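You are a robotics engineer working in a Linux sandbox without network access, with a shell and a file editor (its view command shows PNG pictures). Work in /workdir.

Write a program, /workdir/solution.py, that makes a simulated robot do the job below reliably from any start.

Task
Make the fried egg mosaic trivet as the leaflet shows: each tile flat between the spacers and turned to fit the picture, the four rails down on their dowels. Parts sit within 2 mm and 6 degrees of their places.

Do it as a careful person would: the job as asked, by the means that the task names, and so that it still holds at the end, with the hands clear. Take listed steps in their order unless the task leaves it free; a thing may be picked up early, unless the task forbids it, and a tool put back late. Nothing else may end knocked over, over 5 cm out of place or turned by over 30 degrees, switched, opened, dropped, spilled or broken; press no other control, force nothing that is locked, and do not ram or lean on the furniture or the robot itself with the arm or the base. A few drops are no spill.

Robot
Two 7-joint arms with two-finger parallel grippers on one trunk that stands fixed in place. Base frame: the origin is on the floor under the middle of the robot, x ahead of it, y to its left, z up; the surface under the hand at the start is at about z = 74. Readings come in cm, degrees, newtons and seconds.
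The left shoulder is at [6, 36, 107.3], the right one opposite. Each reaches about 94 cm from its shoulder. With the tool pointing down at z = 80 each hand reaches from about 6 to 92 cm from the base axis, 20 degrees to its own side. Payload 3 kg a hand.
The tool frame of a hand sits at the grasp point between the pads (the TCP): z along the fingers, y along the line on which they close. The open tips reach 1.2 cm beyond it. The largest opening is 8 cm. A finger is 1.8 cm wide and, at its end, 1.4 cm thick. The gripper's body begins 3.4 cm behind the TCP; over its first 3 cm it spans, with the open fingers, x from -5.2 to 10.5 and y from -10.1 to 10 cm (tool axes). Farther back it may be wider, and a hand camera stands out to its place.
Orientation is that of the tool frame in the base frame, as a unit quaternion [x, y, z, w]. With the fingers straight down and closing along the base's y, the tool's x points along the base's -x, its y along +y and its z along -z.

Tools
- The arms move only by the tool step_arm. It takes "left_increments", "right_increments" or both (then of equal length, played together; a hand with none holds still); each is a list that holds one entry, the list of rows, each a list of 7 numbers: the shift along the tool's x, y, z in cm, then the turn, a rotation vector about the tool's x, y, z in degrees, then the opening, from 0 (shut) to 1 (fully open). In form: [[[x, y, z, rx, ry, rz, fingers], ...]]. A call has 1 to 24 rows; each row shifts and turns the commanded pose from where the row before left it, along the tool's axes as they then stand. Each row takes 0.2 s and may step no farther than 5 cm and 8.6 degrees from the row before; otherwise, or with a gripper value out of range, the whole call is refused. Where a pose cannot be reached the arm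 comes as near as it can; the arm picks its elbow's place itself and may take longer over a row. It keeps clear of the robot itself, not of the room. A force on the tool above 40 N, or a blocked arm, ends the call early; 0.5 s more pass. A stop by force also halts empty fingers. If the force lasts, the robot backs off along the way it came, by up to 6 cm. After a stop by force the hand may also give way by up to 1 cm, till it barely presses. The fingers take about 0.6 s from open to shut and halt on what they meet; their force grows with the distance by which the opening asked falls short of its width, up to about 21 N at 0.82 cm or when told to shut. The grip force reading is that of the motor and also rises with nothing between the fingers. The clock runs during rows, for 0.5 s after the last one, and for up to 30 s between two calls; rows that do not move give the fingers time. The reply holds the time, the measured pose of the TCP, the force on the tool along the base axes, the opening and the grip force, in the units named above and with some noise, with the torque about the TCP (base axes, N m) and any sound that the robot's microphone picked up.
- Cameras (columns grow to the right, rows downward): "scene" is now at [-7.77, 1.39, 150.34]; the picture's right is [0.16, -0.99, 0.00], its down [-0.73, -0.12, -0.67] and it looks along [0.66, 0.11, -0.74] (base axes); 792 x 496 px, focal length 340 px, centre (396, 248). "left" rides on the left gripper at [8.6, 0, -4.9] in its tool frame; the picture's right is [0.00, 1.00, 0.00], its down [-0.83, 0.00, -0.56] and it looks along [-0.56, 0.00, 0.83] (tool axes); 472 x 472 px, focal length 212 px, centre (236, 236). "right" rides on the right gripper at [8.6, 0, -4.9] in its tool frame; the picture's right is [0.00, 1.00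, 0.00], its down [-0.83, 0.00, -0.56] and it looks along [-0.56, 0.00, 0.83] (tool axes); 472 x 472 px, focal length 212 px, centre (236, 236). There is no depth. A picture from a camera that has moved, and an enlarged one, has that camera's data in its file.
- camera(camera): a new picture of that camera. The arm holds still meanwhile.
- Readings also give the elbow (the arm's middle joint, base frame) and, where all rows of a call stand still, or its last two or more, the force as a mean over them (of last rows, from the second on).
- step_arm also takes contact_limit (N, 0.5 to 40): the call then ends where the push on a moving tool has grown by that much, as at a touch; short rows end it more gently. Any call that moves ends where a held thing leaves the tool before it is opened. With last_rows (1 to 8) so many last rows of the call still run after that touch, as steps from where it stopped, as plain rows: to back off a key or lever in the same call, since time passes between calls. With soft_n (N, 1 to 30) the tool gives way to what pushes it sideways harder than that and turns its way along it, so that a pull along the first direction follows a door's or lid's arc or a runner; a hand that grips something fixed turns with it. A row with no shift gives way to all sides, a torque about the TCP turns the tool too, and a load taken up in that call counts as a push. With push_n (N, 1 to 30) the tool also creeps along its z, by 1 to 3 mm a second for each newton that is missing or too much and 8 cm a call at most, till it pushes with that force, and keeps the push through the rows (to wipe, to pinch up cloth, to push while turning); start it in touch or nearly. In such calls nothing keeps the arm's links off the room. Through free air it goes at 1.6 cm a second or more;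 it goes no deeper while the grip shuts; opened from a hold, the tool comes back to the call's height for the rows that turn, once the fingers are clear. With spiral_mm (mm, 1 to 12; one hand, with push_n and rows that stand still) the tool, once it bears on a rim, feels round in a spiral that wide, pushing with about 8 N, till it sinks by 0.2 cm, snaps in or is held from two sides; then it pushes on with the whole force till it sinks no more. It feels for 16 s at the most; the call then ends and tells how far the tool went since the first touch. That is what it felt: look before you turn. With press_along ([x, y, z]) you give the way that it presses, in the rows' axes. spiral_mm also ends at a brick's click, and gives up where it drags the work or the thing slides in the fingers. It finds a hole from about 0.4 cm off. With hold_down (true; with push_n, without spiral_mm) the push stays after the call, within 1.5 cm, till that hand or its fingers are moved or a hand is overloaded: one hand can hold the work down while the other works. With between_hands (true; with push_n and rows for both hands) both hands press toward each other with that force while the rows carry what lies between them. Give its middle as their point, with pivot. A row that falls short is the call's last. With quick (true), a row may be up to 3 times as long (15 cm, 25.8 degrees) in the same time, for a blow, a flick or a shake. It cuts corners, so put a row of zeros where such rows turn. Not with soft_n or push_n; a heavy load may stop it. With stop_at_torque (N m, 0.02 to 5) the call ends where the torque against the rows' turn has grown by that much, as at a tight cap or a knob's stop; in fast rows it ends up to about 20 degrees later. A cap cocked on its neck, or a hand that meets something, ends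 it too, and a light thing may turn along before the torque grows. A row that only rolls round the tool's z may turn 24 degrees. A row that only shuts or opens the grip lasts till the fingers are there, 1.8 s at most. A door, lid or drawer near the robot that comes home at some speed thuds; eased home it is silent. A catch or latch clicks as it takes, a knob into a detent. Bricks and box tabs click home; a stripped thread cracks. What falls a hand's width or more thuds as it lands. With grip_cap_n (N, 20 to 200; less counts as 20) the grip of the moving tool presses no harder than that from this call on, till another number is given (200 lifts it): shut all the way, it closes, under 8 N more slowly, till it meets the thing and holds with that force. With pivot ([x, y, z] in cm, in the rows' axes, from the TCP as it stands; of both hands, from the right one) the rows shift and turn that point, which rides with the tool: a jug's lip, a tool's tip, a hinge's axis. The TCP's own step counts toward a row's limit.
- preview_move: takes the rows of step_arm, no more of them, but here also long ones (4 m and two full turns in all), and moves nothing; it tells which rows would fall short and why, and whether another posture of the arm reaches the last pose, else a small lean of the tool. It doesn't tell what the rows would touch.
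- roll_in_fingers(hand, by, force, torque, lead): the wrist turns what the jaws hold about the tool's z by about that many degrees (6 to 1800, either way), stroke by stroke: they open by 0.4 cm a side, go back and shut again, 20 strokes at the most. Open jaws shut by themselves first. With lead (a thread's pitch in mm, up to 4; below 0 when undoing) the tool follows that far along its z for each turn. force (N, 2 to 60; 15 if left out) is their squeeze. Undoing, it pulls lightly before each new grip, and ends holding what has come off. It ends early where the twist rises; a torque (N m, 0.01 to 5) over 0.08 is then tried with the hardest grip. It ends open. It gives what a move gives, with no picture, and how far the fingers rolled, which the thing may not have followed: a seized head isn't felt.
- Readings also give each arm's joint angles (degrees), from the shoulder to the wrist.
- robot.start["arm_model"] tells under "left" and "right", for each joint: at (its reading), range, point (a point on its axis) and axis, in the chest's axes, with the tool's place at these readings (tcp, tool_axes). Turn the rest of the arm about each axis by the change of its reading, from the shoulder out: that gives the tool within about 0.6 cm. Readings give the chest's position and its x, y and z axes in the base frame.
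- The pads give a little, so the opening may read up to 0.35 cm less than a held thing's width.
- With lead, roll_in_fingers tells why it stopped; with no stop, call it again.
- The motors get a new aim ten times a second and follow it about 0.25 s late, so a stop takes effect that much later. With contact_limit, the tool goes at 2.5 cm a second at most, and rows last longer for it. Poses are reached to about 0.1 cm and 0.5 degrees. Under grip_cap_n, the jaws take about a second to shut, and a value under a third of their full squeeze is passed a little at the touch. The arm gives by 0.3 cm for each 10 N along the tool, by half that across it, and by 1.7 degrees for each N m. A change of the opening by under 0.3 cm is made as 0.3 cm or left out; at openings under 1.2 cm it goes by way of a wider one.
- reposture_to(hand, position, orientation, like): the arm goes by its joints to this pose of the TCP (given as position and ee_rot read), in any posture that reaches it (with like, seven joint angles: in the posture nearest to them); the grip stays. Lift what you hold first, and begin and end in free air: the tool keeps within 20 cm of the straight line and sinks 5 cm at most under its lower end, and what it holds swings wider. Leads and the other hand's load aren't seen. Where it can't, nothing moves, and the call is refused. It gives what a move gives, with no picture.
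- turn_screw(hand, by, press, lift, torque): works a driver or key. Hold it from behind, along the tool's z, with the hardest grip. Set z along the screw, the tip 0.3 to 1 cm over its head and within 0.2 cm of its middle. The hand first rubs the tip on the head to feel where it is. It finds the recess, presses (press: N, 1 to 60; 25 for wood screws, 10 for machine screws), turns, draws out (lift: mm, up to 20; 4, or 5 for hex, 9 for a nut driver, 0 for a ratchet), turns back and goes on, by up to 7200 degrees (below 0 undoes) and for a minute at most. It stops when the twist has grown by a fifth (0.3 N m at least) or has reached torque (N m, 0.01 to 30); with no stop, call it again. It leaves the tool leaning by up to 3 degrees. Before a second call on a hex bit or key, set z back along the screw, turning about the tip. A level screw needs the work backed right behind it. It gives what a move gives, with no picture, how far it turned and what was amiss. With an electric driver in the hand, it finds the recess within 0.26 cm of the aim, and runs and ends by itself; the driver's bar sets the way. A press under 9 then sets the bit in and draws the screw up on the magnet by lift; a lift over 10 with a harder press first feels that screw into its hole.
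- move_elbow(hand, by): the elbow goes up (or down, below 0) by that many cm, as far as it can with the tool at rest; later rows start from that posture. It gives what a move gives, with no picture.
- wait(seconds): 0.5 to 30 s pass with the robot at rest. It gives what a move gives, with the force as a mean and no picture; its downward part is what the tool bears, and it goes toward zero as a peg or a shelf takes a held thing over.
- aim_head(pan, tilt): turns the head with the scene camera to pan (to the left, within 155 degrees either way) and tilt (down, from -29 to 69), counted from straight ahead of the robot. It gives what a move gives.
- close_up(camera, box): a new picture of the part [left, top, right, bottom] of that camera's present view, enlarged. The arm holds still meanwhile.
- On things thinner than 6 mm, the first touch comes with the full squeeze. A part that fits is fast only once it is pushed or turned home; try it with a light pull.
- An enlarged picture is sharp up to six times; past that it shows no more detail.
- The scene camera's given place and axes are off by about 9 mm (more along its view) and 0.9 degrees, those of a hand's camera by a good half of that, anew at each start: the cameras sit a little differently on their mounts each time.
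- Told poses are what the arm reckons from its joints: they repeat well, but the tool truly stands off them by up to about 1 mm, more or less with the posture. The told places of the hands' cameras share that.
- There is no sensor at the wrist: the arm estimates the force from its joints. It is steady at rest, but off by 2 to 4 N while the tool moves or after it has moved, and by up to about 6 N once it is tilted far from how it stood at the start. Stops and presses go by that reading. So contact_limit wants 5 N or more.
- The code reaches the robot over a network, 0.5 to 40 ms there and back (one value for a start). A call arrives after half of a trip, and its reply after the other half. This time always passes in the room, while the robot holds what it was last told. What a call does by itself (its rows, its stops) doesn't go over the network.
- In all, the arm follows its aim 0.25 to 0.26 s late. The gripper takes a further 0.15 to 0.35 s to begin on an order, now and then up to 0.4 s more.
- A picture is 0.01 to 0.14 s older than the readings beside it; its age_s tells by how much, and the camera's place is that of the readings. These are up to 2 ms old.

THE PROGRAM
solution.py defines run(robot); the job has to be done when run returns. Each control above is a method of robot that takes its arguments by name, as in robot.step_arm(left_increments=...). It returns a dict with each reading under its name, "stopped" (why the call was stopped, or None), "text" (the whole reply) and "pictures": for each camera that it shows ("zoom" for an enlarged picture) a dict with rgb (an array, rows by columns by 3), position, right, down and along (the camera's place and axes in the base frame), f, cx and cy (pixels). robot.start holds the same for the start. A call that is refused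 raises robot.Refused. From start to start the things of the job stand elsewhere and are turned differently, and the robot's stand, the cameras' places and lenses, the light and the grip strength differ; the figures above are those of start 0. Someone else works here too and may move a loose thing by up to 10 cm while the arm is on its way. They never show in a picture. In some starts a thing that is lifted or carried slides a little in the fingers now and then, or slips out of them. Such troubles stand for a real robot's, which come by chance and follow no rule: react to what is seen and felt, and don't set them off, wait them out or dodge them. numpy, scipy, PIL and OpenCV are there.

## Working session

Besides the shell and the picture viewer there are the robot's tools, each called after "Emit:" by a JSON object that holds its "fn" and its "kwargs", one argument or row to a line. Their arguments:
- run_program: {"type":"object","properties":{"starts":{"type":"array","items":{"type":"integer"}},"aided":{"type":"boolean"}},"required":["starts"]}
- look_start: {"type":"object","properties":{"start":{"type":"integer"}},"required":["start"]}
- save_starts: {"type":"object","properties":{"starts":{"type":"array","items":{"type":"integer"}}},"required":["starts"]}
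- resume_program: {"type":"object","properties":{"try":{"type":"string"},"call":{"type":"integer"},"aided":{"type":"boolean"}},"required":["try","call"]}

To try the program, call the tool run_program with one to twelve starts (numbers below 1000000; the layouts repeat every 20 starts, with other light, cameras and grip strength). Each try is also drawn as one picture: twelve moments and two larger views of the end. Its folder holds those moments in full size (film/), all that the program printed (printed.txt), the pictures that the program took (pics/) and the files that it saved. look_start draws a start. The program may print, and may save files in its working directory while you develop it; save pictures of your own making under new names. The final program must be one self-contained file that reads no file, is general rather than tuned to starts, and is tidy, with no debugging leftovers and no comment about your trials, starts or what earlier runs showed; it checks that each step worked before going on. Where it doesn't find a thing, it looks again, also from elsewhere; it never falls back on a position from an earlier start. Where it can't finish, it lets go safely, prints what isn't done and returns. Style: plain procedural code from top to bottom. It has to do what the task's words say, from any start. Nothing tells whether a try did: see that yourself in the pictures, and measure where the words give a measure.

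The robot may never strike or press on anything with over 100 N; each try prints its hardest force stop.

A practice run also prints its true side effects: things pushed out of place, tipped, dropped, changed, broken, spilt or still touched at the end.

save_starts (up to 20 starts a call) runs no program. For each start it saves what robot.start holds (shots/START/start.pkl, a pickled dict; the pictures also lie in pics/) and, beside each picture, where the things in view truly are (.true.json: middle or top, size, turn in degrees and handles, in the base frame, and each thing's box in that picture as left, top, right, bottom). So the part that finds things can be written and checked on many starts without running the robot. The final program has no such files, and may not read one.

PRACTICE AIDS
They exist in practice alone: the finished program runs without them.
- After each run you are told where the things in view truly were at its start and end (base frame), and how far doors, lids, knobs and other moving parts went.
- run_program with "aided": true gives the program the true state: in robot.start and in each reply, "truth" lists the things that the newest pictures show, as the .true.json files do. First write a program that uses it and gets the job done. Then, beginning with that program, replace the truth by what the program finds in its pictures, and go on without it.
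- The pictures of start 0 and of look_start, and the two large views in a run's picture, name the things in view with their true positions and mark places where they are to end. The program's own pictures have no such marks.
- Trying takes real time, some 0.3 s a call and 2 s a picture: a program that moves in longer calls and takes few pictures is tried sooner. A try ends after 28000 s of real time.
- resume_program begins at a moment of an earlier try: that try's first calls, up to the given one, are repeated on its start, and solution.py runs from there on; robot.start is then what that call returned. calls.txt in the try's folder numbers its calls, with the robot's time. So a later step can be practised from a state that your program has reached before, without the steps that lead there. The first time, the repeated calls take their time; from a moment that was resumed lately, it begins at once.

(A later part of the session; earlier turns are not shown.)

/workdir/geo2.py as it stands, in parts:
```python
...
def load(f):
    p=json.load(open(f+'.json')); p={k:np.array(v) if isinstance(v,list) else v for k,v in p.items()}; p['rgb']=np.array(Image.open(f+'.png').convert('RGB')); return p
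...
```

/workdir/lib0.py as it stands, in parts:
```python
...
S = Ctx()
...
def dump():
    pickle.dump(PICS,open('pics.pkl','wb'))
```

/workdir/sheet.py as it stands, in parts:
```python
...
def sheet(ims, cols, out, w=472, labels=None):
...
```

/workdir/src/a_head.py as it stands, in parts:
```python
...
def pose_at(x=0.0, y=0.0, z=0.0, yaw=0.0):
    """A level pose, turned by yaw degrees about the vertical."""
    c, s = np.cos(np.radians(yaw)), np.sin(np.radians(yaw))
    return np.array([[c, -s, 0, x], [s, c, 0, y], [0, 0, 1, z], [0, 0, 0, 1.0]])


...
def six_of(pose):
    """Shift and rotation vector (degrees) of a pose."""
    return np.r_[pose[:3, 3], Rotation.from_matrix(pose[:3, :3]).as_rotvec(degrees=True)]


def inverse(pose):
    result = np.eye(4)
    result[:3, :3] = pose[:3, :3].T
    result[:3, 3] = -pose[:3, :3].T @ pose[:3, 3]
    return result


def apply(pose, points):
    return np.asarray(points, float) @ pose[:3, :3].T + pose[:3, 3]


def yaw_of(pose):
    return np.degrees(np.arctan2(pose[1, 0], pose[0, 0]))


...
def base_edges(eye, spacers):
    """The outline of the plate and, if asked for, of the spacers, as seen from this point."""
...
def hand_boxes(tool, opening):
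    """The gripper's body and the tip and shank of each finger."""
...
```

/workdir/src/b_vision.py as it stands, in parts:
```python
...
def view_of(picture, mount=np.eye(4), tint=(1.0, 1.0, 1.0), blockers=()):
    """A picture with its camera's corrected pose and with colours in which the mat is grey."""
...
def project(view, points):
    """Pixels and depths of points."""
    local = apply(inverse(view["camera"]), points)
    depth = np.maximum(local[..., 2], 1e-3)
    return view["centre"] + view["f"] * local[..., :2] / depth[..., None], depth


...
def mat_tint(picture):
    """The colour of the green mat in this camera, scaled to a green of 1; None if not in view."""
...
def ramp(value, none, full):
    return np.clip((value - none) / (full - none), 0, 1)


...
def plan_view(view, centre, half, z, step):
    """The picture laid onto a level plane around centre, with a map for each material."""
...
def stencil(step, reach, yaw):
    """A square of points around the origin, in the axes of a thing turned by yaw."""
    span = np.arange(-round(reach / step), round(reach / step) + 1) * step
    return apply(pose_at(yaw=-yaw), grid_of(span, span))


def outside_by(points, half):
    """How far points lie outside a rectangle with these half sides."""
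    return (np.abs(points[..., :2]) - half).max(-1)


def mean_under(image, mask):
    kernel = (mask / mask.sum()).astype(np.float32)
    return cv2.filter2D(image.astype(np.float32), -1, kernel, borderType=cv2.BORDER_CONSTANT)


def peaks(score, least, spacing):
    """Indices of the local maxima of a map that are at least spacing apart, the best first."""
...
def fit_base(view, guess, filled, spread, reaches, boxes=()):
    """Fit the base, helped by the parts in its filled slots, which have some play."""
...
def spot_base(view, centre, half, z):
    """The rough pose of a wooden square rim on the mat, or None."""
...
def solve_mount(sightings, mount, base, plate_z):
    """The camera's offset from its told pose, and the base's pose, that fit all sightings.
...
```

```bash
cd /workdir && cat src/b_vision.py
```

```text
# ---------------------------------------------------------------- pictures

def view_of(picture, mount=np.eye(4), tint=(1.0, 1.0, 1.0), blockers=()):
    """A picture with its camera's corrected pose and with colours in which the mat is grey."""
    told = np.eye(4)
    axes = np.stack([picture["right"], picture["down"], picture["along"]], 1)
    told[:3, :3] = Rotation.from_matrix(axes).as_matrix()
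    told[:3, 3] = picture["position"]
    rgb = cv2.GaussianBlur(picture["rgb"].astype(np.float32), (0, 0), 0.6) / np.float32(tint)
    return {"rgb": rgb, "told": told, "camera": told @ mount, "f": picture["f"],
            "centre": np.array([picture["cx"], picture["cy"]]), "blockers": list(blockers)}


def project(view, points):
    """Pixels and depths of points."""
    local = apply(inverse(view["camera"]), points)
    depth = np.maximum(local[..., 2], 1e-3)
    return view["centre"] + view["f"] * local[..., :2] / depth[..., None], depth


def in_sight(view, points, boxes=()):
    pixels, depth = project(view, points)
    size = np.array(view["rgb"].shape[1::-1])
    inside = (pixels > 3).all(-1) & (pixels < size - 3).all(-1) & (depth > 1)
    return inside & ~hidden(view["camera"][:3, 3], points, view["blockers"] + list(boxes))


def colours_at(view, pixels):
    """The colours at a two-dimensional array of pixels."""
    where = np.clip(pixels - 0.5, -9, 9999).astype(np.float32)
    return cv2.remap(view["rgb"], where, None, cv2.INTER_CUBIC, borderMode=cv2.BORDER_REPLICATE)


def chroma(rgb):
    """Logarithms of red and of blue against green."""
    logs = np.log(np.maximum(rgb, 0) + 4)
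    return logs[..., 0] - logs[..., 1], logs[..., 2] - logs[..., 1]


def mat_tint(picture):
    """The colour of the green mat in this camera, scaled to a green of 1; None if not in view."""
    view = view_of(picture)
    points = grid_of(np.arange(30, 95, 0.7), np.arange(-45, 60, 0.7), PLATE_Z_GUESS)
    rgb = colours_at(view, project(view, points)[0])[in_sight(view, points)]
    red, blue = chroma(rgb)
    green = (red < -0.02) & (blue < -0.08) & (red + blue < -0.2) & (rgb[:, 1] > 40)
    if green.sum() < 300:
        return None
    green &= red < np.median(red[green]) + 0.05
    return np.median(rgb[green] / rgb[green][:, 1:2], 0)


def ramp(value, none, full):
    return np.clip((value - none) / (full - none), 0, 1)


def colour_classes(rgb):
    """How much each colour looks like each material, from 0 to 1, whatever its brightness."""
    red, blue = chroma(rgb)
    lit = ramp(rgb.max(-1), 25, 45)
    bluish = ramp(blue - red, 0.22, 0.45)
    return {
        "mat": ramp(red, 0.11, 0.06) * ramp(blue, 0.15, 0.09),
        "white": ramp(red, -0.06, 0.02) * ramp(blue, -0.08, 0.04) * ramp(red + blue, 0.08, 0.18)
        * ramp(red, 0.4, 0.3) * (1 - bluish) * lit,
        "blue": bluish * ramp(blue, 0.25, 0.4) * lit,
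        "yellow": ramp(blue, -0.3, -0.6) * ramp(red, -0.02, 0.06) * ramp(rgb[..., 1], 50, 80),
        "wood": ramp(red, 0.1, 0.2) * ramp(red - blue, 0.2, 0.35) * ramp(blue, -0.95, -0.7) * lit,
    }


def plan_view(view, centre, half, z, step):
    """The picture laid onto a level plane around centre, with a map for each material."""
    points = grid_of(centre[0] + np.arange(-half[0], half[0], step),
                     centre[1] + np.arange(-half[1], half[1], step), z)
    rgb = colours_at(view, project(view, points)[0])
    seen = in_sight(view, points)
    maps = {name: (value * seen).astype(np.float32) for name, value in colour_classes(rgb).items()}
    light = np.maximum(rgb[..., 1], 1)
    mat_mean = (light * maps["mat"]).sum() / max(maps["mat"].sum(), 1) or 100.0
    mat_light = ((cv2.GaussianBlur(light * maps["mat"], (0, 0), 2.0 / step) + 0.02 * mat_mean)
                 / (cv2.GaussianBlur(maps["mat"], (0, 0), 2.0 / step) + 0.02))
    return {**maps, "points": points, "seen": seen, "light": light, "step": step,
            "over_mat": light / mat_light}


def stencil(step, reach, yaw):
    """A square of points around the origin, in the axes of a thing turned by yaw."""
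    span = np.arange(-round(reach / step), round(reach / step) + 1) * step
    return apply(pose_at(yaw=-yaw), grid_of(span, span))


def outside_by(points, half):
    """How far points lie outside a rectangle with these half sides."""
    return (np.abs(points[..., :2]) - half).max(-1)


def mean_under(image, mask):
    kernel = (mask / mask.sum()).astype(np.float32)
    return cv2.filter2D(image.astype(np.float32), -1, kernel, borderType=cv2.BORDER_CONSTANT)


def peaks(score, least, spacing):
    """Indices of the local maxima of a map that are at least spacing apart, the best first."""
    found = []
    tops = np.argwhere((score >= least) & (score == maximum_filter(score, 5)))
    for top in sorted(map(tuple, tops), key=lambda index: -score[index]):
        if all(np.hypot(top[0] - i, top[1] - j) >= spacing for i, j in found):
            found.append(top)
    return found


# ---------------------------------------------------------------- fitting models to edges

def find_edges(view, rows, reach):
    """For each sample: the pixel of the strongest edge within reach, its normal, its contrast."""
    points, outward = rows[:, :3], rows[:, 3:6]
    pixels, depth = project(view, points)
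    along = project(view, points + 0.01 * np.cross((0, 0, 1), outward))[0] - pixels
    along /= np.linalg.norm(along, axis=1, keepdims=True) + 1e-12
    normal = along[:, ::-1] * (1, -1)
    normal *= np.sign(((project(view, points + 0.01 * outward)[0] - pixels) * normal).sum(1))[:, None]
    step = np.maximum(reach * view["f"] / depth, 2.0) / 16
    line = pixels[:, None] + (step[:, None] * np.arange(-22, 23))[..., None] * normal[:, None]
    profile = np.mean([colours_at(view, line + k * along[:, None]) for k in (-1, 0, 1)], 0)
    slope = gaussian_filter1d(profile, 2.0, axis=1, order=1)[:, 6:-6]
    mix = rows[:, 6:9]
    fall = np.where(mix.any(1)[:, None], -np.einsum("nsc,nc->ns", slope, mix),
                    np.linalg.norm(slope, axis=2) * 0.6)
    best = np.argmax(fall * (1 - 0.4 * np.linspace(-1, 1, 33) ** 2), 1)
    index = np.clip(best, 1, 31)
    before, top, after = (fall[np.arange(len(rows)), index + k] for k in (-1, 0, 1))
    shift = np.clip(0.5 * (before - after) / np.minimum(before - 2 * top + after, -1e-6), -1, 1)
    contrast = top * np.hypot(5.0, 2.5 / step) * (best == index)
    return pixels + ((index - 16 + shift) * step)[:, None] * normal, normal, contrast


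def fit_model(views, guess, edges_for, spread, reaches, boxes_for=lambda pose: ()):
    """The pose at which a model's edges lie on those of the pictures, and the share that does.

    edges_for(eye, reach) gives the model's samples. spread tells how far the guess may be off,
    in cm and degrees along the model's axes. The search narrows through the reaches.
    """
    def pose_with(change):
        return guess @ pose_of(change[:3], change[3:])

    def misses(change, matches):
        pose = pose_with(change)
        return np.concatenate([((project(view, apply(pose, points))[0] - pixels) * normals).sum(1) / noise
                               for view, points, pixels, normals, noise in matches])

    change, prior, share = np.zeros(6), np.diag(1 / np.square(spread)), 0.0
    for reach in reaches:
        pose, matches, weights, expected = pose_with(change), [], [], 0.0
        for view in views:
            rows = edges_for(apply(inverse(pose), view["camera"][:3, 3]), reach)
            rows = rows[in_sight(view, apply(pose, rows[:, :3]), boxes_for(pose))]
            if len(rows) < 8:
                continue
            pixels, normals, contrast = find_edges(view, moved_samples(pose, rows), reach)
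            noise = 0.4 + 0.015 * view["f"] / project(view, apply(pose, rows[:, :3]))[1]
            matches.append((view, rows[:, :3], pixels, normals, noise))
            weights.append(rows[:, 9] * ramp(contrast, 6, 20))
            expected += rows[:, 9].sum()
        if not matches:
            return guess, 0.0
        weights = np.concatenate(weights)
        for scale in np.geomspace(max(1.0, 12 * reach), max(1.0, 3 * reach), 4):
            miss = misses(change, matches)
            slopes = np.stack([(misses(change + 1e-3 * axis, matches) - miss) / 1e-3
                               for axis in np.eye(6)], 1)
            weighted = slopes.T * weights / (1 + (miss / scale) ** 2) ** 2
            change -= np.linalg.solve(weighted @ slopes + prior, weighted @ miss + prior @ change)
        share = (weights * (np.abs(misses(change, matches)) < 1.5)).sum() / expected
    return pose_with(change), share


def fit_part(views, kind, guess, spread, reaches, boxes=()):
    return fit_model(views, guess, lambda eye, reach: PART_EDGES[kind], spread, reaches,
                     lambda pose: boxes)


def fit_base(view, guess, filled, spread, reaches, boxes=()):
    """Fit the base, helped by the parts in its filled slots, which have some play."""
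    def edges_for(eye, reach):
        rows = [base_edges(eye, reach < 0.6)]
        if reach < 0.3:
            rows += [moved_samples(slot["local"], PART_EDGES[slot["kind"]], 0.1) for slot in filled]
        return np.vstack(rows)

    def boxes_for(base):
        parts = [part_box(slot["kind"], base @ slot["local"], -0.04) for slot in filled]
        return parts + dowel_boxes(base) + list(boxes)

    return fit_model([view], guess, edges_for, spread, reaches, boxes_for)


def face_match(view, kind, pose, boxes=()):
    """How well the picture shows the colours of this part's top face, from 0 to 1."""
    if kind == "rail":
        points = grid_of(np.r_[-8:-6.9:0.5, -5:5.1:0.5, 7:8.1:0.5], (-0.4, 0, 0.4))
        regions = {"wood": np.ones(points.shape[:2], bool)}
    else:
        points = grid_of(*[np.linspace(-1.55, 1.55, 14)] * 2)
        depth = paint_depth(kind, points)
        regions = {paint_of(kind): depth > 0.12, "white": depth < -0.12}
    points = apply(pose, points)
    seen = in_sight(view, points, boxes)
    classes = colour_classes(colours_at(view, project(view, points)[0]))
    if any((region & seen).sum() < 0.3 * region.sum() for region in regions.values()):
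        return 0.0
    return float(np.mean([classes[name][region & seen].mean() for name, region in regions.items()]))


# ---------------------------------------------------------------- finding things

def spot_base(view, centre, half, z):
    """The rough pose of a wooden square rim on the mat, or None."""
    plan = plan_view(view, centre, half, z, 0.3)
    best = (0.0, None)
    for yaw in range(-45, 45, 3):
        out = outside_by(stencil(0.3, 17, yaw), PLATE_HALF)
        rim, ring = (out < 0) & (out > -1.5), (out > 0.3) & (out < 2.2)
        rim_seen, ring_seen = (np.maximum(mean_under(plan["seen"], m), 0.6) for m in (rim, ring))
        score = (mean_under(plan["wood"], rim) / rim_seen
                 * mean_under(plan["seen"] - plan["wood"], ring) / ring_seen)
        top = np.unravel_index(np.argmax(score), score.shape)
        if score[top] > best[0]:
            best = (score[top], pose_at(*plan["points"][top], yaw))
    return best[1] if best[0] > 0.4 else None


def tile_stencils(step):
    """Every kind and turn of a tile, with weights for the white, yellow and blue maps."""
    names, weights = [], []
    for kind in TILE_KINDS:
        for yaw in range(0, 360, 6):
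            points = stencil(step, 3.2, yaw)
            out, depth = outside_by(points, TILE[0] / 2), paint_depth(kind, points)
            ring = (out > 0.1) & (out < 0.45)
            layers = {name: -0.3 * ring / ring.sum() for name in ("white", "yellow", "blue")}
            for name, region in (("white", depth < 0), (paint_of(kind), depth > 0)):
                layers[name] += 0.5 * (region & (out < 0)) / (region & (out < 0)).sum()
            names.append((kind, yaw))
            weights.append(np.stack(list(layers.values())).ravel())
    return names, np.float32(weights)


PLAN_STEP = 0.2
TILE_NAMES, TILE_WEIGHTS = tile_stencils(PLAN_STEP)


def spot_tiles(plan):
    """Rough kinds and poses of the tiles whose faces lie in the plane of the plan view."""
    white = plan["white"] * ramp(plan["over_mat"], 1.25, 1.6)
    maps = np.float32([white, plan["yellow"], plan["blue"]])
    glazed = maps.sum(0).clip(0, 1)
    round_face = np.linalg.norm(stencil(PLAN_STEP, 2.0, 0), axis=-1)
    fill = mean_under(glazed, round_face < 1.7) + 0.3 * mean_under(glazed, round_face < 2.0)
    size, slack = len(stencil(PLAN_STEP, 3.2, 0)), 5
    padded = np.pad(maps, [(0, 0)] + [(size // 2 + slack, size // 2 + slack)] * 2)
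    windows = np.lib.stride_tricks.sliding_window_view(padded, (3, size, size))[0]
    found = []
    for i, j in peaks(cv2.GaussianBlur(fill, (0, 0), 2), 0.7, 1.5 / PLAN_STEP):
        patches = windows[i:i + 2 * slack + 1, j:j + 2 * slack + 1]
        scores = patches.reshape(2 * slack + 1, 2 * slack + 1, -1) @ TILE_WEIGHTS.T
        di, dj, best = np.unravel_index(np.argmax(scores), scores.shape)
        kind, yaw = TILE_NAMES[best]
        place = plan["points"][i, j] + PLAN_STEP * np.array([di - slack, dj - slack, 0])
        found.append({"kind": kind, "pose": pose_at(*place, yaw), "score": scores.max()})
    found = [tile for tile in found if tile["score"] > 0.42]
    kept = []
    for tile in sorted(found, key=lambda tile: -tile["score"]):
        if all(apart(tile["pose"], other["pose"]) > 3.0 for other in kept):
            kept.append(tile)
    return kept


def spot_rails(plan):
    """Rough poses of the rails whose top faces lie in the plane of the plan view."""
    wood = plan["wood"] * (0.6 + 0.4 * ramp(plan["over_mat"], 0.6, 1.0))
    scores = []
    for yaw in range(0, 180, 4):
        out = outside_by(stencil(PLAN_STEP, 10.6, yaw), RAIL[:2] / 2)
        scores.append(mean_under(wood, out < 0) - 0.7 * mean_under(wood, (out > 0.2) & (out < 1.4)))
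    score, turn = np.max(scores, 0), np.argmax(scores, 0) * 4
    found = []
    for top in peaks(score, 0.6, 1.2 / PLAN_STEP):
        pose = pose_at(*plan["points"][top], turn[top])
        if all(outside_by(apply(inverse(rail["pose"]), pose[:3, 3]), RAIL[:2] / 2) > 0.7
               for rail in found):
            found.append({"kind": "rail", "pose": pose, "score": score[top]})
    return found


def spot_leaflet(views, base, table_z):
    """The pose of the leaflet's foot, with x toward its back, or None."""
    rises = []
    for view in views:
        plan = plan_view(view, base[:2, 3] + (23, 0), (13, 36), table_z, 0.25)
        usable = plan["seen"] & (cv2.GaussianBlur(plan["white"], (0, 0), 1) > 0.4)
        light = np.log(plan["light"])
        rise = np.zeros(light.shape)
        rise[2:-2] = (light[4:] - light[:-4]) * (usable[4:] & usable[:-4])
        rises.append(rise.clip(-0.4, 0.4))
    rise, points = np.max(rises, 0), plan["points"]
    best = (0.0, None)
    for yaw in np.arange(-20, 20.1, 1.0):
        local = stencil(0.25, 21, yaw)
        line = (np.abs(local[..., 0]) < 0.25) & (np.abs(local[..., 1]) < 20)
        score = mean_under(rise, line)
        top = np.unravel_index(np.argmax(score), score.shape)
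        if score[top] > best[0]:
            best = (score[top], pose_at(*points[top], yaw))
    return best[1] if best[0] > 0.1 else None


def solve_mount(sightings, mount, base, plate_z):
    """The camera's offset from its told pose, and the base's pose, that fit all sightings.

    A sighting is the told pose of the camera and the base's pose in the true camera's axes.
    """
    def unpack(values):
        return (mount @ pose_of(values[:3], values[3:6]),
                pose_at(base[0, 3] + values[6], base[1, 3] + values[7], plate_z,
                        yaw_of(base) + values[8]))

    def misses(values):
        offset, pose = unpack(values)
        errors = [six_of(inverse(pose) @ told @ offset @ seen) for told, seen in sightings]
        return np.r_[(np.array(errors) / ([0.06] * 3 + [0.2] * 3)).ravel(), values[:6] / 2.0]

    solution = least_squares(misses, np.zeros(9), loss="soft_l1", f_scale=2.0)
    return *unpack(solution.x), float(np.sqrt(np.mean(solution.fun[:-6] ** 2)))
```

```bash
cd /workdir && cat lib0.py && cat t_cal.py && cat sheet.py && cat geo3.py
```

```text
import numpy as np, cv2
from scipy.spatial.transform import Rotation as Rot
from PIL import Image

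def down(yaw, pitch=0.0):
    base = np.array([[-1,0,0],[0,1,0],[0,0,-1.0]])
    return Rot.from_euler('z', yaw, degrees=True).as_matrix() @ base @ Rot.from_euler('y', pitch, degrees=True).as_matrix()

class Ctx: pass
S = Ctx()
def init(robot):
    S.robot = robot; S.r = robot.start
    S.cmd = {h:(np.array(S.r[h+'_position'],float), Rot.from_quat(S.r[h+'_ee_rot']).as_matrix()) for h in ('left','right')}
    S.grip = {h:S.r[h+'_width']/8 for h in ('left','right')}
def pose(h):
    return np.array(S.r[h+'_position'],float), Rot.from_quat(S.r[h+'_ee_rot']).as_matrix()
def move(h, p, R=None, g=None, step=4.0, extra=0, **kw):
    p0,R0 = pose(h)
    if R is None: R = R0
    if g is None: g = S.grip[h]
    S.grip[h]=g
    p=np.array(p,float)
    rv = Rot.from_matrix(R0.T@R).as_rotvec()
    n = int(max(1,np.ceil(np.linalg.norm(p-p0)/step),np.ceil(np.degrees(np.linalg.norm(rv))/8)))
    rows=[]; Rc=R0
    for i in range(n):
        rows.append([*map(float,Rc.T@(p-p0)/n), *map(float,np.degrees(rv/n)), float(g)])
        Rc = Rc@Rot.from_rotvec(rv/n).as_matrix()
    rows += [[0,0,0,0,0,0,float(g)]]*extra
    for k in range(0,len(rows),24):
        S.r = S.robot.step_arm(**{h+'_increments':[rows[k:k+24]]}, **kw)
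        if S.r['stopped']: print('stopped', S.r['stopped']); break
    return S.r
def proj(pic, P):
    d = np.asarray(P,float)-pic['position']
    z = d@pic['along']
    return np.stack([pic['cx']+pic['f']*(d@pic['right'])/z, pic['cy']+pic['f']*(d@pic['down'])/z],-1)
import pickle
PICS=[]
def keep(h, r, key, tag):
    p=dict(r['pictures'][key]); p['hand']=h; p['tag']=tag
    if h in ('left','right'):
        p['tcp']=np.array(r.get(h+'_position',S.r[h+'_position'])); p['quat']=np.array(r.get(h+'_ee_rot',S.r[h+'_ee_rot'])); p['joints']=S.r[h+'_joint angles']; p['width']=S.r[h+'_width']
    PICS.append(p); return p
def cam(h, tag=''):
    return keep(h,S.robot.camera(camera=h),h,tag)
def zoom(h, full, P, half, tag=''):
    u,v=proj(full,P)
    u=float(np.clip(u,half,472-half)); v=float(np.clip(v,half,472-half))
    return keep(h,S.robot.close_up(camera=h, box=[u-half,v-half,u+half,v+half]),'zoom',tag)
def dump():
    pickle.dump(PICS,open('pics.pkl','wb'))
import pickle, sys, time, json
exec(open('src/a_head.py').read()+open('src/b_vision.py').read())
np.set_printoptions(suppress=True,linewidth=160)
def toolpose(p):
    T=np.eye(4); T[:3,:3]=Rotation.from_quat(p['quat']).as_matrix(); T[:3,3]=p['tcp']; return T
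out={}
for s,d in [(2,'runs/005_start2')]+[(s,f'runs/006_start{s}') for s in (0,5,6,9,10,13,14)]:
    st=pickle.load(open(f'shots/{s}/start.pkl','rb')); P=pickle.load(open(d+'/pics.pkl','rb'))
    T=json.load(open(f'shots/{s}/pics/000_scene.true.json'))['things']
    t0=time.time(); pic=st['pictures']['scene']; b0=spot_base(view_of(pic,tint=mat_tint(pic)),(62,5),(38,45),76); t1=time.time()
    print(s,T[0]['centre'],T[0]['yaw']+90,'scene',b0[:2,3].round(1),round(yaw_of(b0)),round(t1-t0,2))
    for h,Q in (('left',P[:4]),('right',P[4:])):
        tint=mat_tint(Q[0]); S=[];S2=[];sh=[]
        for p in Q:
            v=view_of(p,tint=tint,blockers=hand_boxes(toolpose(p),8))
            g=spot_base(v,b0[:2,3],(20,20),76)
            B,share=fit_base(v,g,[],[2,2,2,2,2,4],(1.4,1.0,.7,.4,.25,.15,.1))
            S.append((v['told'],inverse(v['camera'])@B)); S2.append((toolpose(p)@inverse(toolpose(Q[0]))@S[0][0],S[-1][1])); sh.append(round(float(share),2))
        m,B,e=solve_mount(S,np.eye(4),b0,76.0); m2,B2,e2=solve_mount(S2,np.eye(4),b0,76.0)
        print('  ',h,tint.round(2),sh,six_of(m).round(2),B[:2,3].round(2),round(yaw_of(B),2),'rms',round(e,2),'| tcp',B2[:2,3].round(2),round(e2,2),round(time.time()-t1,1)); t1=time.time()
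        out[s,h]=(d,tint,m,B)
pickle.dump(out,open('tmp/cal.pkl','wb'))
import sys, pickle, numpy as np, cv2
from PIL import Image
def sheet(ims, cols, out, w=472, labels=None):
    cells=[]
    for k,im in enumerate(ims):
        s=w/max(im.shape[:2]); im=cv2.resize(im,(int(im.shape[1]*s),int(im.shape[0]*s)),interpolation=cv2.INTER_AREA if s<1 else cv2.INTER_CUBIC)
        c=np.zeros((w,w,3),np.uint8); c[:im.shape[0],:im.shape[1]]=im
        cv2.putText(c,str(labels[k] if labels else k),(3,14),cv2.FONT_HERSHEY_SIMPLEX,0.5,(255,0,255),1)
        cells.append(c)
    while len(cells)%cols: cells.append(np.zeros((w,w,3),np.uint8))
    Image.fromarray(np.vstack([np.hstack(cells[i:i+cols]) for i in range(0,len(cells),cols)])).save(out)
import pickle, numpy as np, cv2, json
from PIL import Image
from scipy.spatial.transform import Rotation as Rot
from scipy.optimize import least_squares
def ortho(p,z,x0,x1,y0,y1,s):
    X,Y=np.meshgrid(np.arange(x1,x0,-s),np.arange(y1,y0,-s),indexing='ij')
    d=np.stack([X,Y,np.full_like(X,z)],-1)-p['position']
    w=np.maximum(d@p['along'],1e-3)
    return cv2.remap(p['rgb'],(p['cx']-.5+p['f']*(d@p['right'])/w).astype('f4'),(p['cy']-.5+p['f']*(d@p['down'])/w).astype('f4'),cv2.INTER_LINEAR)
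def truecam(p,T):
    def mk(q):
        R=Rot.from_rotvec(q[3:6]).as_matrix(); o=dict(p); o['position']=p['position']+q[:3]
        for k in ('right','down','along'): o[k]=R@p[k]
        return o
    H,W=p['rgb'].shape[:2]
    def res(q):
        c=mk(q); out=[]
        for t in T:
            b=np.array(t['box'],float)
            if b[0]<2 or b[1]<2 or b[2]>W-2 or b[3]>H-2: continue
            R=Rot.from_euler('z',t['yaw'],degrees=True).as_matrix()
            C=np.array([[i,j,k] for i in(-.5,.5) for j in (-.5,.5) for k in (-.5,.5)])*t['size']@R.T+t['centre']
            d=C-c['position']; w=d@c['along']; u=c['cx']+c['f']*(d@c['right'])/w; v=c['cy']+c['f']*(d@c['down'])/w
            out+=[(u.min()+u.max()-b[0]-b[2])/2,(v.min()+v.max()-b[1]-b[3])/2]
        return np.r_[out,q[:3]/1.0*0.4,q[3:]/0.015*0.4]
    s=least_squares(res,np.zeros(6),loss='soft_l1',f_scale=0.5)
    return mk(s.x),s.x,np.std(s.fun)
if __name__=='__main__':
  ims=[]
  for s in range(20):
    d=pickle.load(open(f'shots/{s}/start.pkl','rb'))
    T=json.load(open(f'shots/{s}/pics/000_scene.true.json'))['things']
    b=[t for t in T if t['name']=='trivet base'][0]['centre']
    c,q,e=truecam(d['pictures']['scene'],T); print(s,q[:3].round(2),np.degrees(q[3:]).round(2),round(e,2))
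    im=ortho(c,74.6,b[0]+5,b[0]+33,b[1]-30,b[1]+30,0.15).copy()
    for k in (15,20,25): cv2.line(im,(0,int((33-k)/.15)),(400,int((33-k)/.15)),(255,0,0),1)
    cv2.putText(im,str(s),(3,14),cv2.FONT_HERSHEY_SIMPLEX,0.5,(255,0,255),1)
    ims.append(im[:186,:400])
  Image.fromarray(np.vstack([np.hstack(ims[i:i+4]) for i in range(0,20,4)])).save('tmp/a.png')
```

View /workdir/start0/pics/000_scene.png

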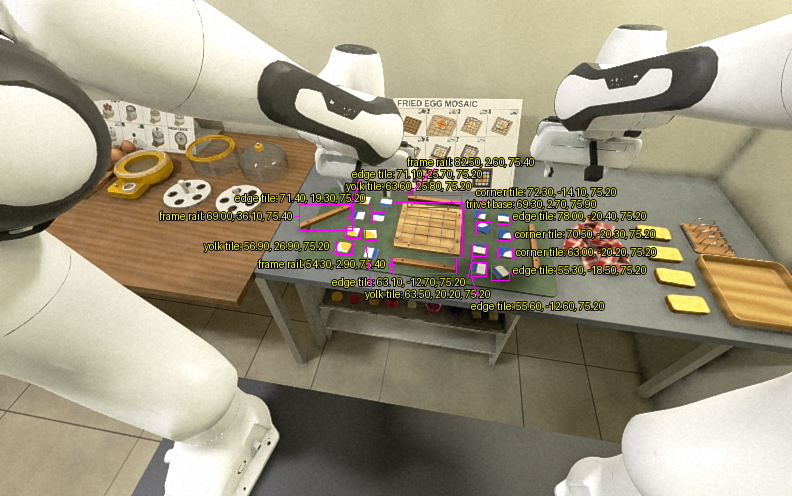

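```bash
cd /workdir && python -c "
import pickle
from sheet import sheet
P=pickle.load(open('runs/006_start10/pics.pkl','rb'))
sheet([p['rgb'] for p in P],4,'tmp/a.png',400)
" && ls runs && ls runs/006_start10 && python -c "
import json
T=json.load(open('shots/0/pics/000_scene.true.json'))
print(T.keys())
for t in T['things']: print(t)
"
```

```text
002_start2
003_start2
004_start2
005_start2
006_start0
006_start10
006_start13
006_start14
006_start4
006_start5
006_start6
006_start9
calls.txt
film
film.png
pics
pics.pkl
printed.txt
solution.py
dict_keys(['time_s', 'things'])
{'name': 'trivet base', 'centre': [69.3, 2.7, 75.9], 'size': [19.6, 19.6, 2.3], 'yaw': -91.0, 'tilt': 0, 'foot_top_z': [74.8, 77.1], 'box': [393, 202, 462, 257]}
{'name': 'yolk tile', 'centre': [56.9, 26.9, 75.2], 'size': [3.6, 3.6, 0.9], 'yaw': 82.0, 'tilt': 0, 'foot_top_z': [74.8, 75.7], 'box': [336, 241, 352, 254]}
{'name': 'edge tile', 'centre': [71.4, 19.3, 75.2], 'size': [3.6, 3.6, 0.9], 'yaw': -89.0, 'tilt': 0, 'foot_top_z': [74.8, 75.7], 'box': [372, 212, 385, 223]}
{'name': 'edge tile', 'centre': [63.1, -12.7, 75.2], 'size': [3.6, 3.6, 0.9], 'yaw': -95.0, 'tilt': 0, 'foot_top_z': [74.8, 75.7], 'box': [472, 243, 486, 256]}
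{'name': 'corner tile', 'centre': [72.3, -14.1, 75.2], 'size': [3.6, 3.6, 0.9], 'yaw': 156.0, 'tilt': 0, 'foot_top_z': [74.8, 75.7], 'box': [476, 222, 491, 235]}
{'name': 'frame rail', 'centre': [54.3, 2.9, 75.4], 'size': [17.9, 1.5, 1.3], 'yaw': -91.0, 'tilt': 0, 'foot_top_z': [74.8, 76.1], 'box': [392, 257, 456, 273]}
{'name': 'yolk tile', 'centre': [63.6, 25.8, 75.2], 'size': [3.6, 3.6, 0.9], 'yaw': -92.0, 'tilt': 0, 'foot_top_z': [74.8, 75.7], 'box': [346, 227, 360, 238]}
{'name': 'edge tile', 'centre': [78.0, -20.4, 75.2], 'size': [3.6, 3.6, 0.9], 'yaw': -90.0, 'tilt': 0, 'foot_top_z': [74.8, 75.7], 'box': [497, 213, 509, 224]}
{'name': 'edge tile', 'centre': [71.1, 25.7, 75.2], 'size': [3.6, 3.6, 0.9], 'yaw': 1.0, 'tilt': 0, 'foot_top_z': [74.8, 75.7], 'box': [352, 211, 365, 221]}
{'name': 'corner tile', 'centre': [70.5, -20.3, 75.2], 'size': [3.6, 3.6, 0.9], 'yaw': 4.0, 'tilt': 0, 'foot_top_z': [74.8, 75.7], 'box': [497, 229, 511, 240]}
{'name': 'frame rail', 'centre': [82.5, 2.6, 75.4], 'size': [17.9, 1.5, 1.3], 'yaw': -91.0, 'tilt': 0, 'foot_top_z': [74.8, 76.1], 'box': [407, 195, 461, 207]}
{'name': 'yolk tile', 'centre': [63.5, 20.2, 75.2], 'size': [3.6, 3.6, 0.9], 'yaw': -76.0, 'tilt': 0, 'foot_top_z': [74.8, 75.7], 'box': [365, 229, 377, 240]}
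{'name': 'edge tile', 'centre': [55.3, -18.5, 75.2], 'size': [3.6, 3.6, 0.9], 'yaw': 39.0, 'tilt': 0, 'foot_top_z': [74.8, 75.7], 'box': [491, 265, 509, 280]}
{'name': 'edge tile', 'centre': [55.6, -12.6, 75.2], 'size': [3.6, 3.6, 0.9], 'yaw': -7.0, 'tilt': 0, 'foot_top_z': [74.8, 75.7], 'box': [471, 262, 486, 276]}
{'name': 'corner tile', 'centre': [63.0, -20.2, 75.2], 'size': [3.6, 3.6, 0.9], 'yaw': -2.0, 'tilt': 0, 'foot_top_z': [74.8, 75.7], 'box': [498, 247, 512, 259]}
{'name': 'frame rail', 'centre': [69.0, 36.1, 75.4], 'size': [17.9, 1.5, 1.3], 'yaw': 133.0, 'tilt': 0, 'foot_top_z': [74.8, 76.1], 'box': [299, 204, 352, 230]}
```

View /workdir/tmp/a.png

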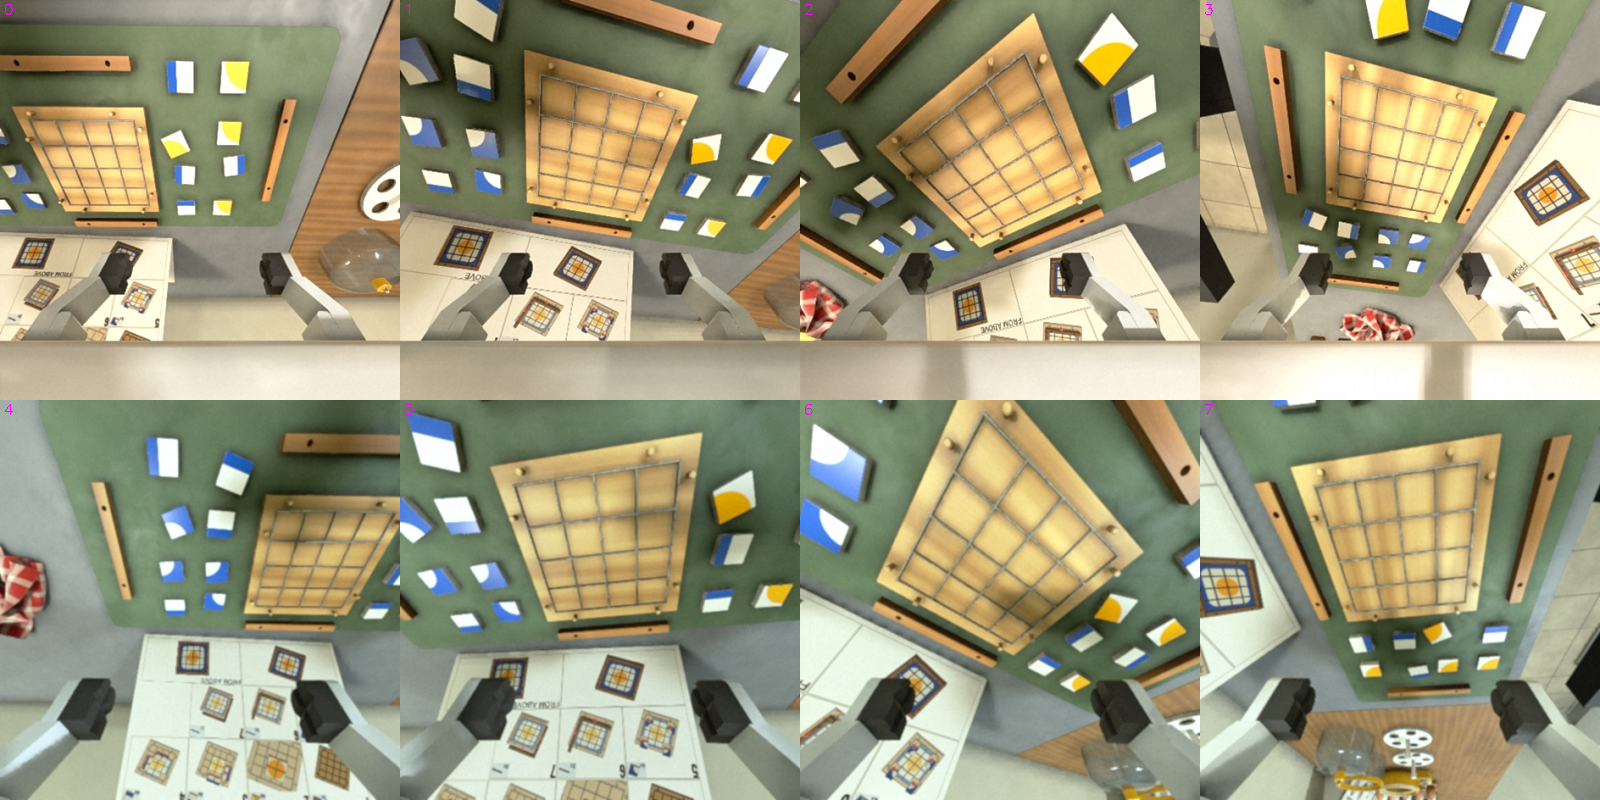

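```bash
cd /workdir && cat > dev.py <<'EOF'
import pickle, sys, time, json, glob
from PIL import Image
from sheet import sheet
import os
SRC=''.join(open(f).read() for f in sorted(glob.glob('/workdir/src/*.py')))
exec(SRC)
np.set_printoptions(suppress=True,linewidth=160)
def toolpose(p):
    T=np.eye(4); T[:3,:3]=Rotation.from_quat(p['quat']).as_matrix(); T[:3,3]=p['tcp']; return T
def draw(view, pts, im=None, col=(255,0,0), s=2, raw=None):
    if im is None:
        im=cv2.resize(raw if raw is not None else np.clip(view['rgb'],0,255).astype(np.uint8),None,fx=s,fy=s,interpolation=cv2.INTER_CUBIC)
    for u,v in project(view,pts)[0].reshape(-1,2):
        if 0<=u*s<im.shape[1] and 0<=v*s<im.shape[0]: cv2.circle(im,(int(u*s*16-8),int(v*s*16-8)),12,col,-1,cv2.LINE_AA,4)
    return im
EOF
cat > t10.py <<'EOF'
exec(open('dev.py').read())
s=10
st=pickle.load(open(f'shots/{s}/start.pkl','rb')); P=pickle.load(open('runs/006_start10/pics.pkl','rb'))
pic=st['pictures']['scene']; b0=spot_base(view_of(pic,tint=mat_tint(pic)),(62,5),(38,45),76)
ims=[]
for h,Q in (('left',P[:4]),('right',P[4:])):
    tint=mat_tint(Q[0])
    for p in Q:
        v=view_of(p,tint=tint,blockers=hand_boxes(toolpose(p),8))
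        g=spot_base(v,b0[:2,3],(20,20),76)
        B,share=fit_base(v,g,[],[2,2,2,2,2,4],(1.4,1.0,.7,.4,.25,.15,.1))
        print(h,six_of(g).round(1),six_of(B).round(2),round(share,2))
        eye=apply(inverse(B),v['camera'][:3,3])
        im=draw(v,apply(g,base_edges(eye,False)[:,:3]),col=(0,0,255),raw=p['rgb'])
        ims.append(draw(v,apply(B,base_edges(eye,True)[:,:3]),im))
sheet(ims,4,'tmp/a.png',480)
EOF
python t10.py
```

```text
left [57.4  3.3 76.   0.   0.   0. ] [57.66  2.77 75.19  0.55 -0.8  -0.2 ] 0.75
left [57.1  3.  76.   0.   0.   0. ] [57.63  2.99 75.12 -0.18 -0.38 -0.33] 0.95
left [56.8  2.4 76.   0.   0.   0. ] [57.34  2.46 75.11 -0.17 -0.56 -0.31] 0.94
left [60.4  2.4 76.   0.   0.   0. ] [60.74  2.29 75.31  0.17 -1.04 -0.14] 0.53
right [56.5  4.2 76.   0.   0.   3. ] [56.    3.51 77.9   0.22 -0.45 -0.6 ] 0.93
right [56.2  3.9 76.   0.   0.  -3. ] [55.95  3.64 77.69  0.37 -0.44 -0.56] 0.98
right [62.2  3.6 76.   0.   0.  -3. ] [62.28  4.36 75.73  0.66 -1.06 -0.55] 0.21
right [56.8  2.7 76.   0.   0.  -3. ] [56.4   2.34 77.7   0.38  0.43 -0.64] 0.99
```

View /workdir/tmp/a.png

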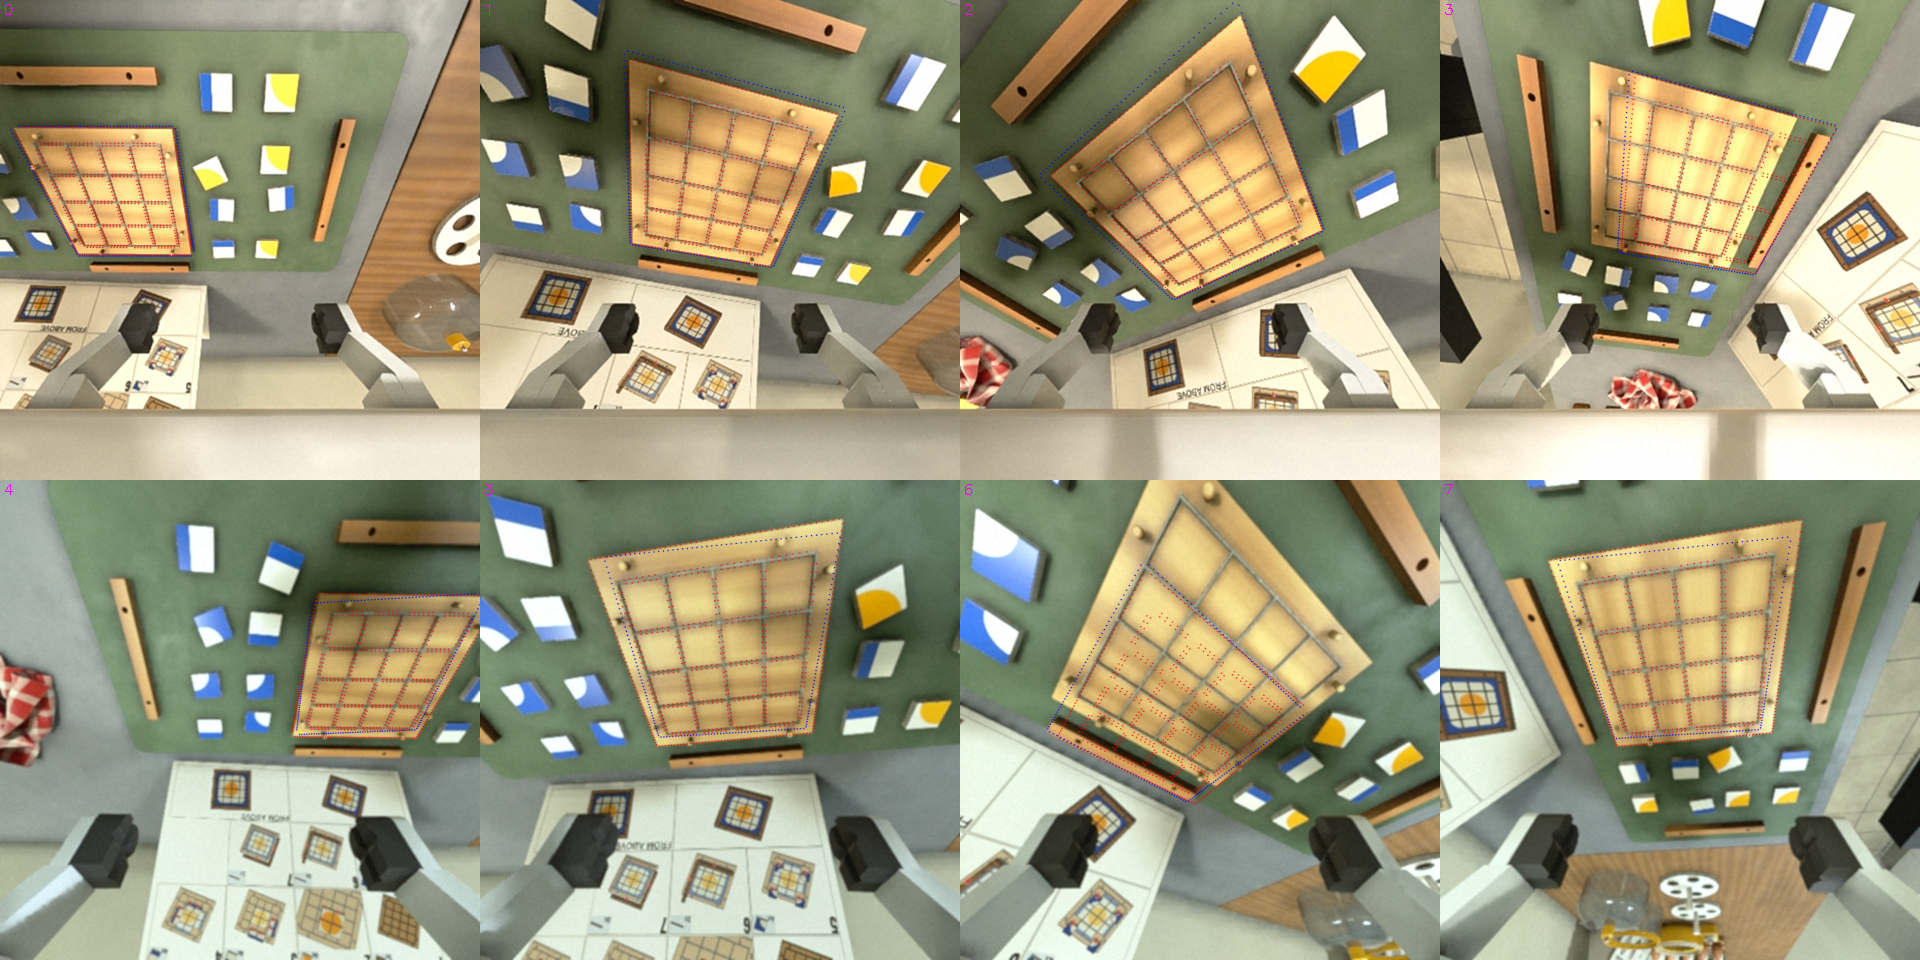

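```bash
cd /workdir && python - <<'EOF'
s=open('src/b_vision.py').read()
a=s.index('def spot_base'); b=s.index('def tile_stencils')
s=s[:a]+'''def spot_bases(view, centre, half, z):
    """Rough poses of wooden square rims with no mat inside them, the likeliest first."""
    plan = plan_view(view, centre, half, z, 0.3)
    scores = []
    for yaw in range(-45, 45, 3):
        out = outside_by(stencil(0.3, 17, yaw), PLATE_HALF)
        rim, ring = (out < 0) & (out > -1.5), (out > 0.3) & (out < 2.2)
        rim_seen, ring_seen = (np.maximum(mean_under(plan["seen"], m), 0.6) for m in (rim, ring))
        scores.append(mean_under(plan["wood"], rim) / rim_seen
                      * mean_under(plan["seen"] - plan["wood"], ring) / ring_seen
                      * ramp(mean_under(plan["mat"], out < 0), 0.4, 0.0))
    turn = np.argmax(scores, 0) * 3 - 45
    return [pose_at(*plan["points"][top], turn[top]) for top in peaks(np.max(scores, 0), 0.3, 5)[:3]]


'''+s[b:]
open('src/b_vision.py','w').write(s)
EOF
cat > t_cal.py <<'EOF'
exec(open('dev.py').read())
out={}
for s,d in [(2,'runs/005_start2')]+[(s,f'runs/006_start{s}') for s in (0,5,6,9,10,13,14)]:
    st=pickle.load(open(f'shots/{s}/start.pkl','rb')); P=pickle.load(open(d+'/pics.pkl','rb'))
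    T=json.load(open(f'shots/{s}/pics/000_scene.true.json'))['things']
    t0=time.time(); pic=st['pictures']['scene']; b0=spot_bases(view_of(pic,tint=mat_tint(pic)),(62,5),(38,45),76)[0]; t1=time.time()
    print(s,T[0]['centre'],T[0]['yaw']+90,'scene',b0[:2,3].round(1),round(yaw_of(b0)),round(t1-t0,2))
    for h,Q in (('left',P[:4]),('right',P[4:])):
        tint=mat_tint(Q[0]); S=[];sh=[]
        for p in Q:
            v=view_of(p,tint=tint,blockers=hand_boxes(toolpose(p),8))
            for k,g in enumerate(spot_bases(v,b0[:2,3],(20,20),76)):
                B,share=fit_base(v,g,[],[2,2,2,2,2,4],(1.4,1.0,.7,.4,.25,.15,.1))
                if share>.65: break
            S.append((v['told'],inverse(v['camera'])@B)); sh.append((k,round(float(share),2)))
        m,B,e=solve_mount(S,np.eye(4),b0,76.0)
        print('  ',h,sh,six_of(m).round(2),B[:2,3].round(2),round(yaw_of(B),2),'rms',round(e,2),round(time.time()-t1,1)); t1=time.time()
        out[s,h]=(d,tint,m,B)
pickle.dump(out,open('tmp/cal.pkl','wb'))
for s in range(20):
    st=pickle.load(open(f'shots/{s}/start.pkl','rb'));T=json.load(open(f'shots/{s}/pics/000_scene.true.json'))['things']
    pic=st['pictures']['scene']; b=spot_bases(view_of(pic,tint=mat_tint(pic)),(62,5),(38,45),76)
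    print(s,len(b),(b[0][:2,3]-T[0]['centre'][:2]).round(1) if b else None,end='; ')
EOF
python t_cal.py
```

```text
2 [57.7, 3.3, 75.9] 0.0 scene [58.2  2. ] 0 0.53
   left [(0, 0.81), (0, 1.0), (0, 1.0), (0, 0.98)] [-0.09  0.33 -0.33 -0.06 -0.08  0.07] [57.71  3.37] -0.31 rms 0.48 1.3
   right [(0, 0.9), (0, 0.98), (0, 0.99), (0, 0.99)] [-0.21  0.04  0.31  0.42  0.14 -0.33] [57.69  3.32] -0.44 rms 0.48 1.2
0 [69.3, 2.7, 75.9] -1.0 scene [68.4  3.2] 0 0.5
   left [(0, 0.78), (0, 1.0), (0, 0.99), (0, 0.96)] [-0.24 -0.25  0.97  0.65  0.09 -0.09] [69.34  2.76] -0.79 rms 0.62 1.2
   right [(0, 0.78), (0, 0.82), (0, 0.94), (0, 0.95)] [-0.02 -0.32  0.04  0.22 -0.19 -0.03] [69.24  2.81] -0.79 rms 0.74 1.2
5 [51.8, 13.8, 75.9] -2.0 scene [52.8 13.4] -3 0.49
   left [(0, 0.93), (0, 1.0), (0, 1.0), (0, 1.0)] [-0.01  0.06 -0.27 -0.24 -0.14  0.03] [51.71 13.79] -2.2 rms 0.41 1.3
   right [(0, 0.93), (0, 1.0), (0, 1.0), (0, 0.99)] [-0.54 -0.11  0.38 -0.16  0.02 -0.  ] [51.75 13.72] -2.2 rms 0.35 1.3
6 [57.9, 10.5, 75.9] 1.0 scene [54.6 10.7] 0 0.5
   left [(0, 0.75), (0, 0.94), (0, 0.93), (0, 0.92)] [ 0.01 -0.17 -0.18 -0.1   0.07 -0.47] [57.81 10.59] 0.73 rms 0.81 1.3
   right [(0, 0.78), (0, 0.95), (0, 0.91), (0, 0.91)] [0.2  0.27 0.06 0.17 0.15 0.33] [57.8  10.44] 0.44 rms 0.46 1.3
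9 [67.3, 4.6, 75.9] -2.0 scene [68.4  5. ] 0 0.5
   left [(0, 0.95), (0, 1.0), (0, 1.0), (0, 1.0)] [-0.62 -0.44 -0.4  -0.11 -0.46  0.3 ] [67.31  4.59] -1.74 rms 0.33 1.3
   right [(0, 0.82), (0, 0.91), (0, 0.97), (0, 0.96)] [-0.41 -0.28  0.52 -0.12 -0.18  0.12] [67.41  4.51] -1.57 rms 0.54 1.2
10 [56.8, 3.1, 75.9] 0.0 scene [55.8  4.7] 0 0.5
   left [(0, 0.75), (0, 0.95), (0, 0.94), (0, 0.77)] [ 0.34  0.09 -1.06  0.54 -0.14 -0.15] [56.87  3.07] -0.22 rms 0.91 1.2
   right [(0, 0.93), (0, 0.98), (2, 0.1), (0, 0.99)] [-0.23 -0.15  2.    0.45 -0.15  0.05] [56.84  3.24] -0.78 rms 37.99 1.3
13 [68.8, -0.5, 75.9] 3.0 scene [67.2 -1.6] 3 0.49
   left [(0, 0.72), (0, 0.99), (0, 0.99), (0, 0.9)] [-0.17  0.4   0.35  0.34 -0.26 -0.05] [68.78 -0.52] 2.83 rms 0.58 1.2
   right [(0, 0.92), (0, 0.93), (0, 0.97), (0, 1.0)] [-0.16 -0.35  0.4   0.16 -0.13 -0.39] [68.84 -0.61] 2.75 rms 0.3 1.2
14 [66.8, 4.7, 75.9] 0.0 scene [66.6  3.8] 0 0.48
   left [(0, 0.92), (0, 1.0), (0, 1.0), (0, 1.0)] [-0.26 -0.05 -0.35 -0.48 -0.09  0.1 ] [66.79  4.72] -0.32 rms 0.29 1.2
   right [(0, 0.87), (0, 0.96), (0, 1.0), (0, 0.99)] [-0.25 -0.24 -0.68  0.48  0.02 -0.13] [66.88  4.79] -0.27 rms 0.47 1.2
0 3 [-0.9  0.5]; 1 3 [-1.4  0.8]; 2 3 [ 0.5 -1.3]; 3 3 [-1.7  1. ]; 4 3 [-1.3  0.1]; 5 3 [ 1.  -0.4]; 6 3 [-3.3  0.2]; 7 3 [-1.6 -0.3]; 8 3 [-0.6  0.2]; 9 3 [1.1 0.4]; 10 3 [-1.   1.6]; 11 3 [-1.8 -0.9]; 12 3 [-2.3 -1.2]; 13 3 [-1.6 -1.1]; 14 3 [-0.2 -0.9]; 15 3 [-1.2  1. ]; 16 3 [-1.5  0.8]; 17 3 [1.1 0.5]; 18 3 [-1.5  2.3]; 19 3 [-1.9 -1.8]; 
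```

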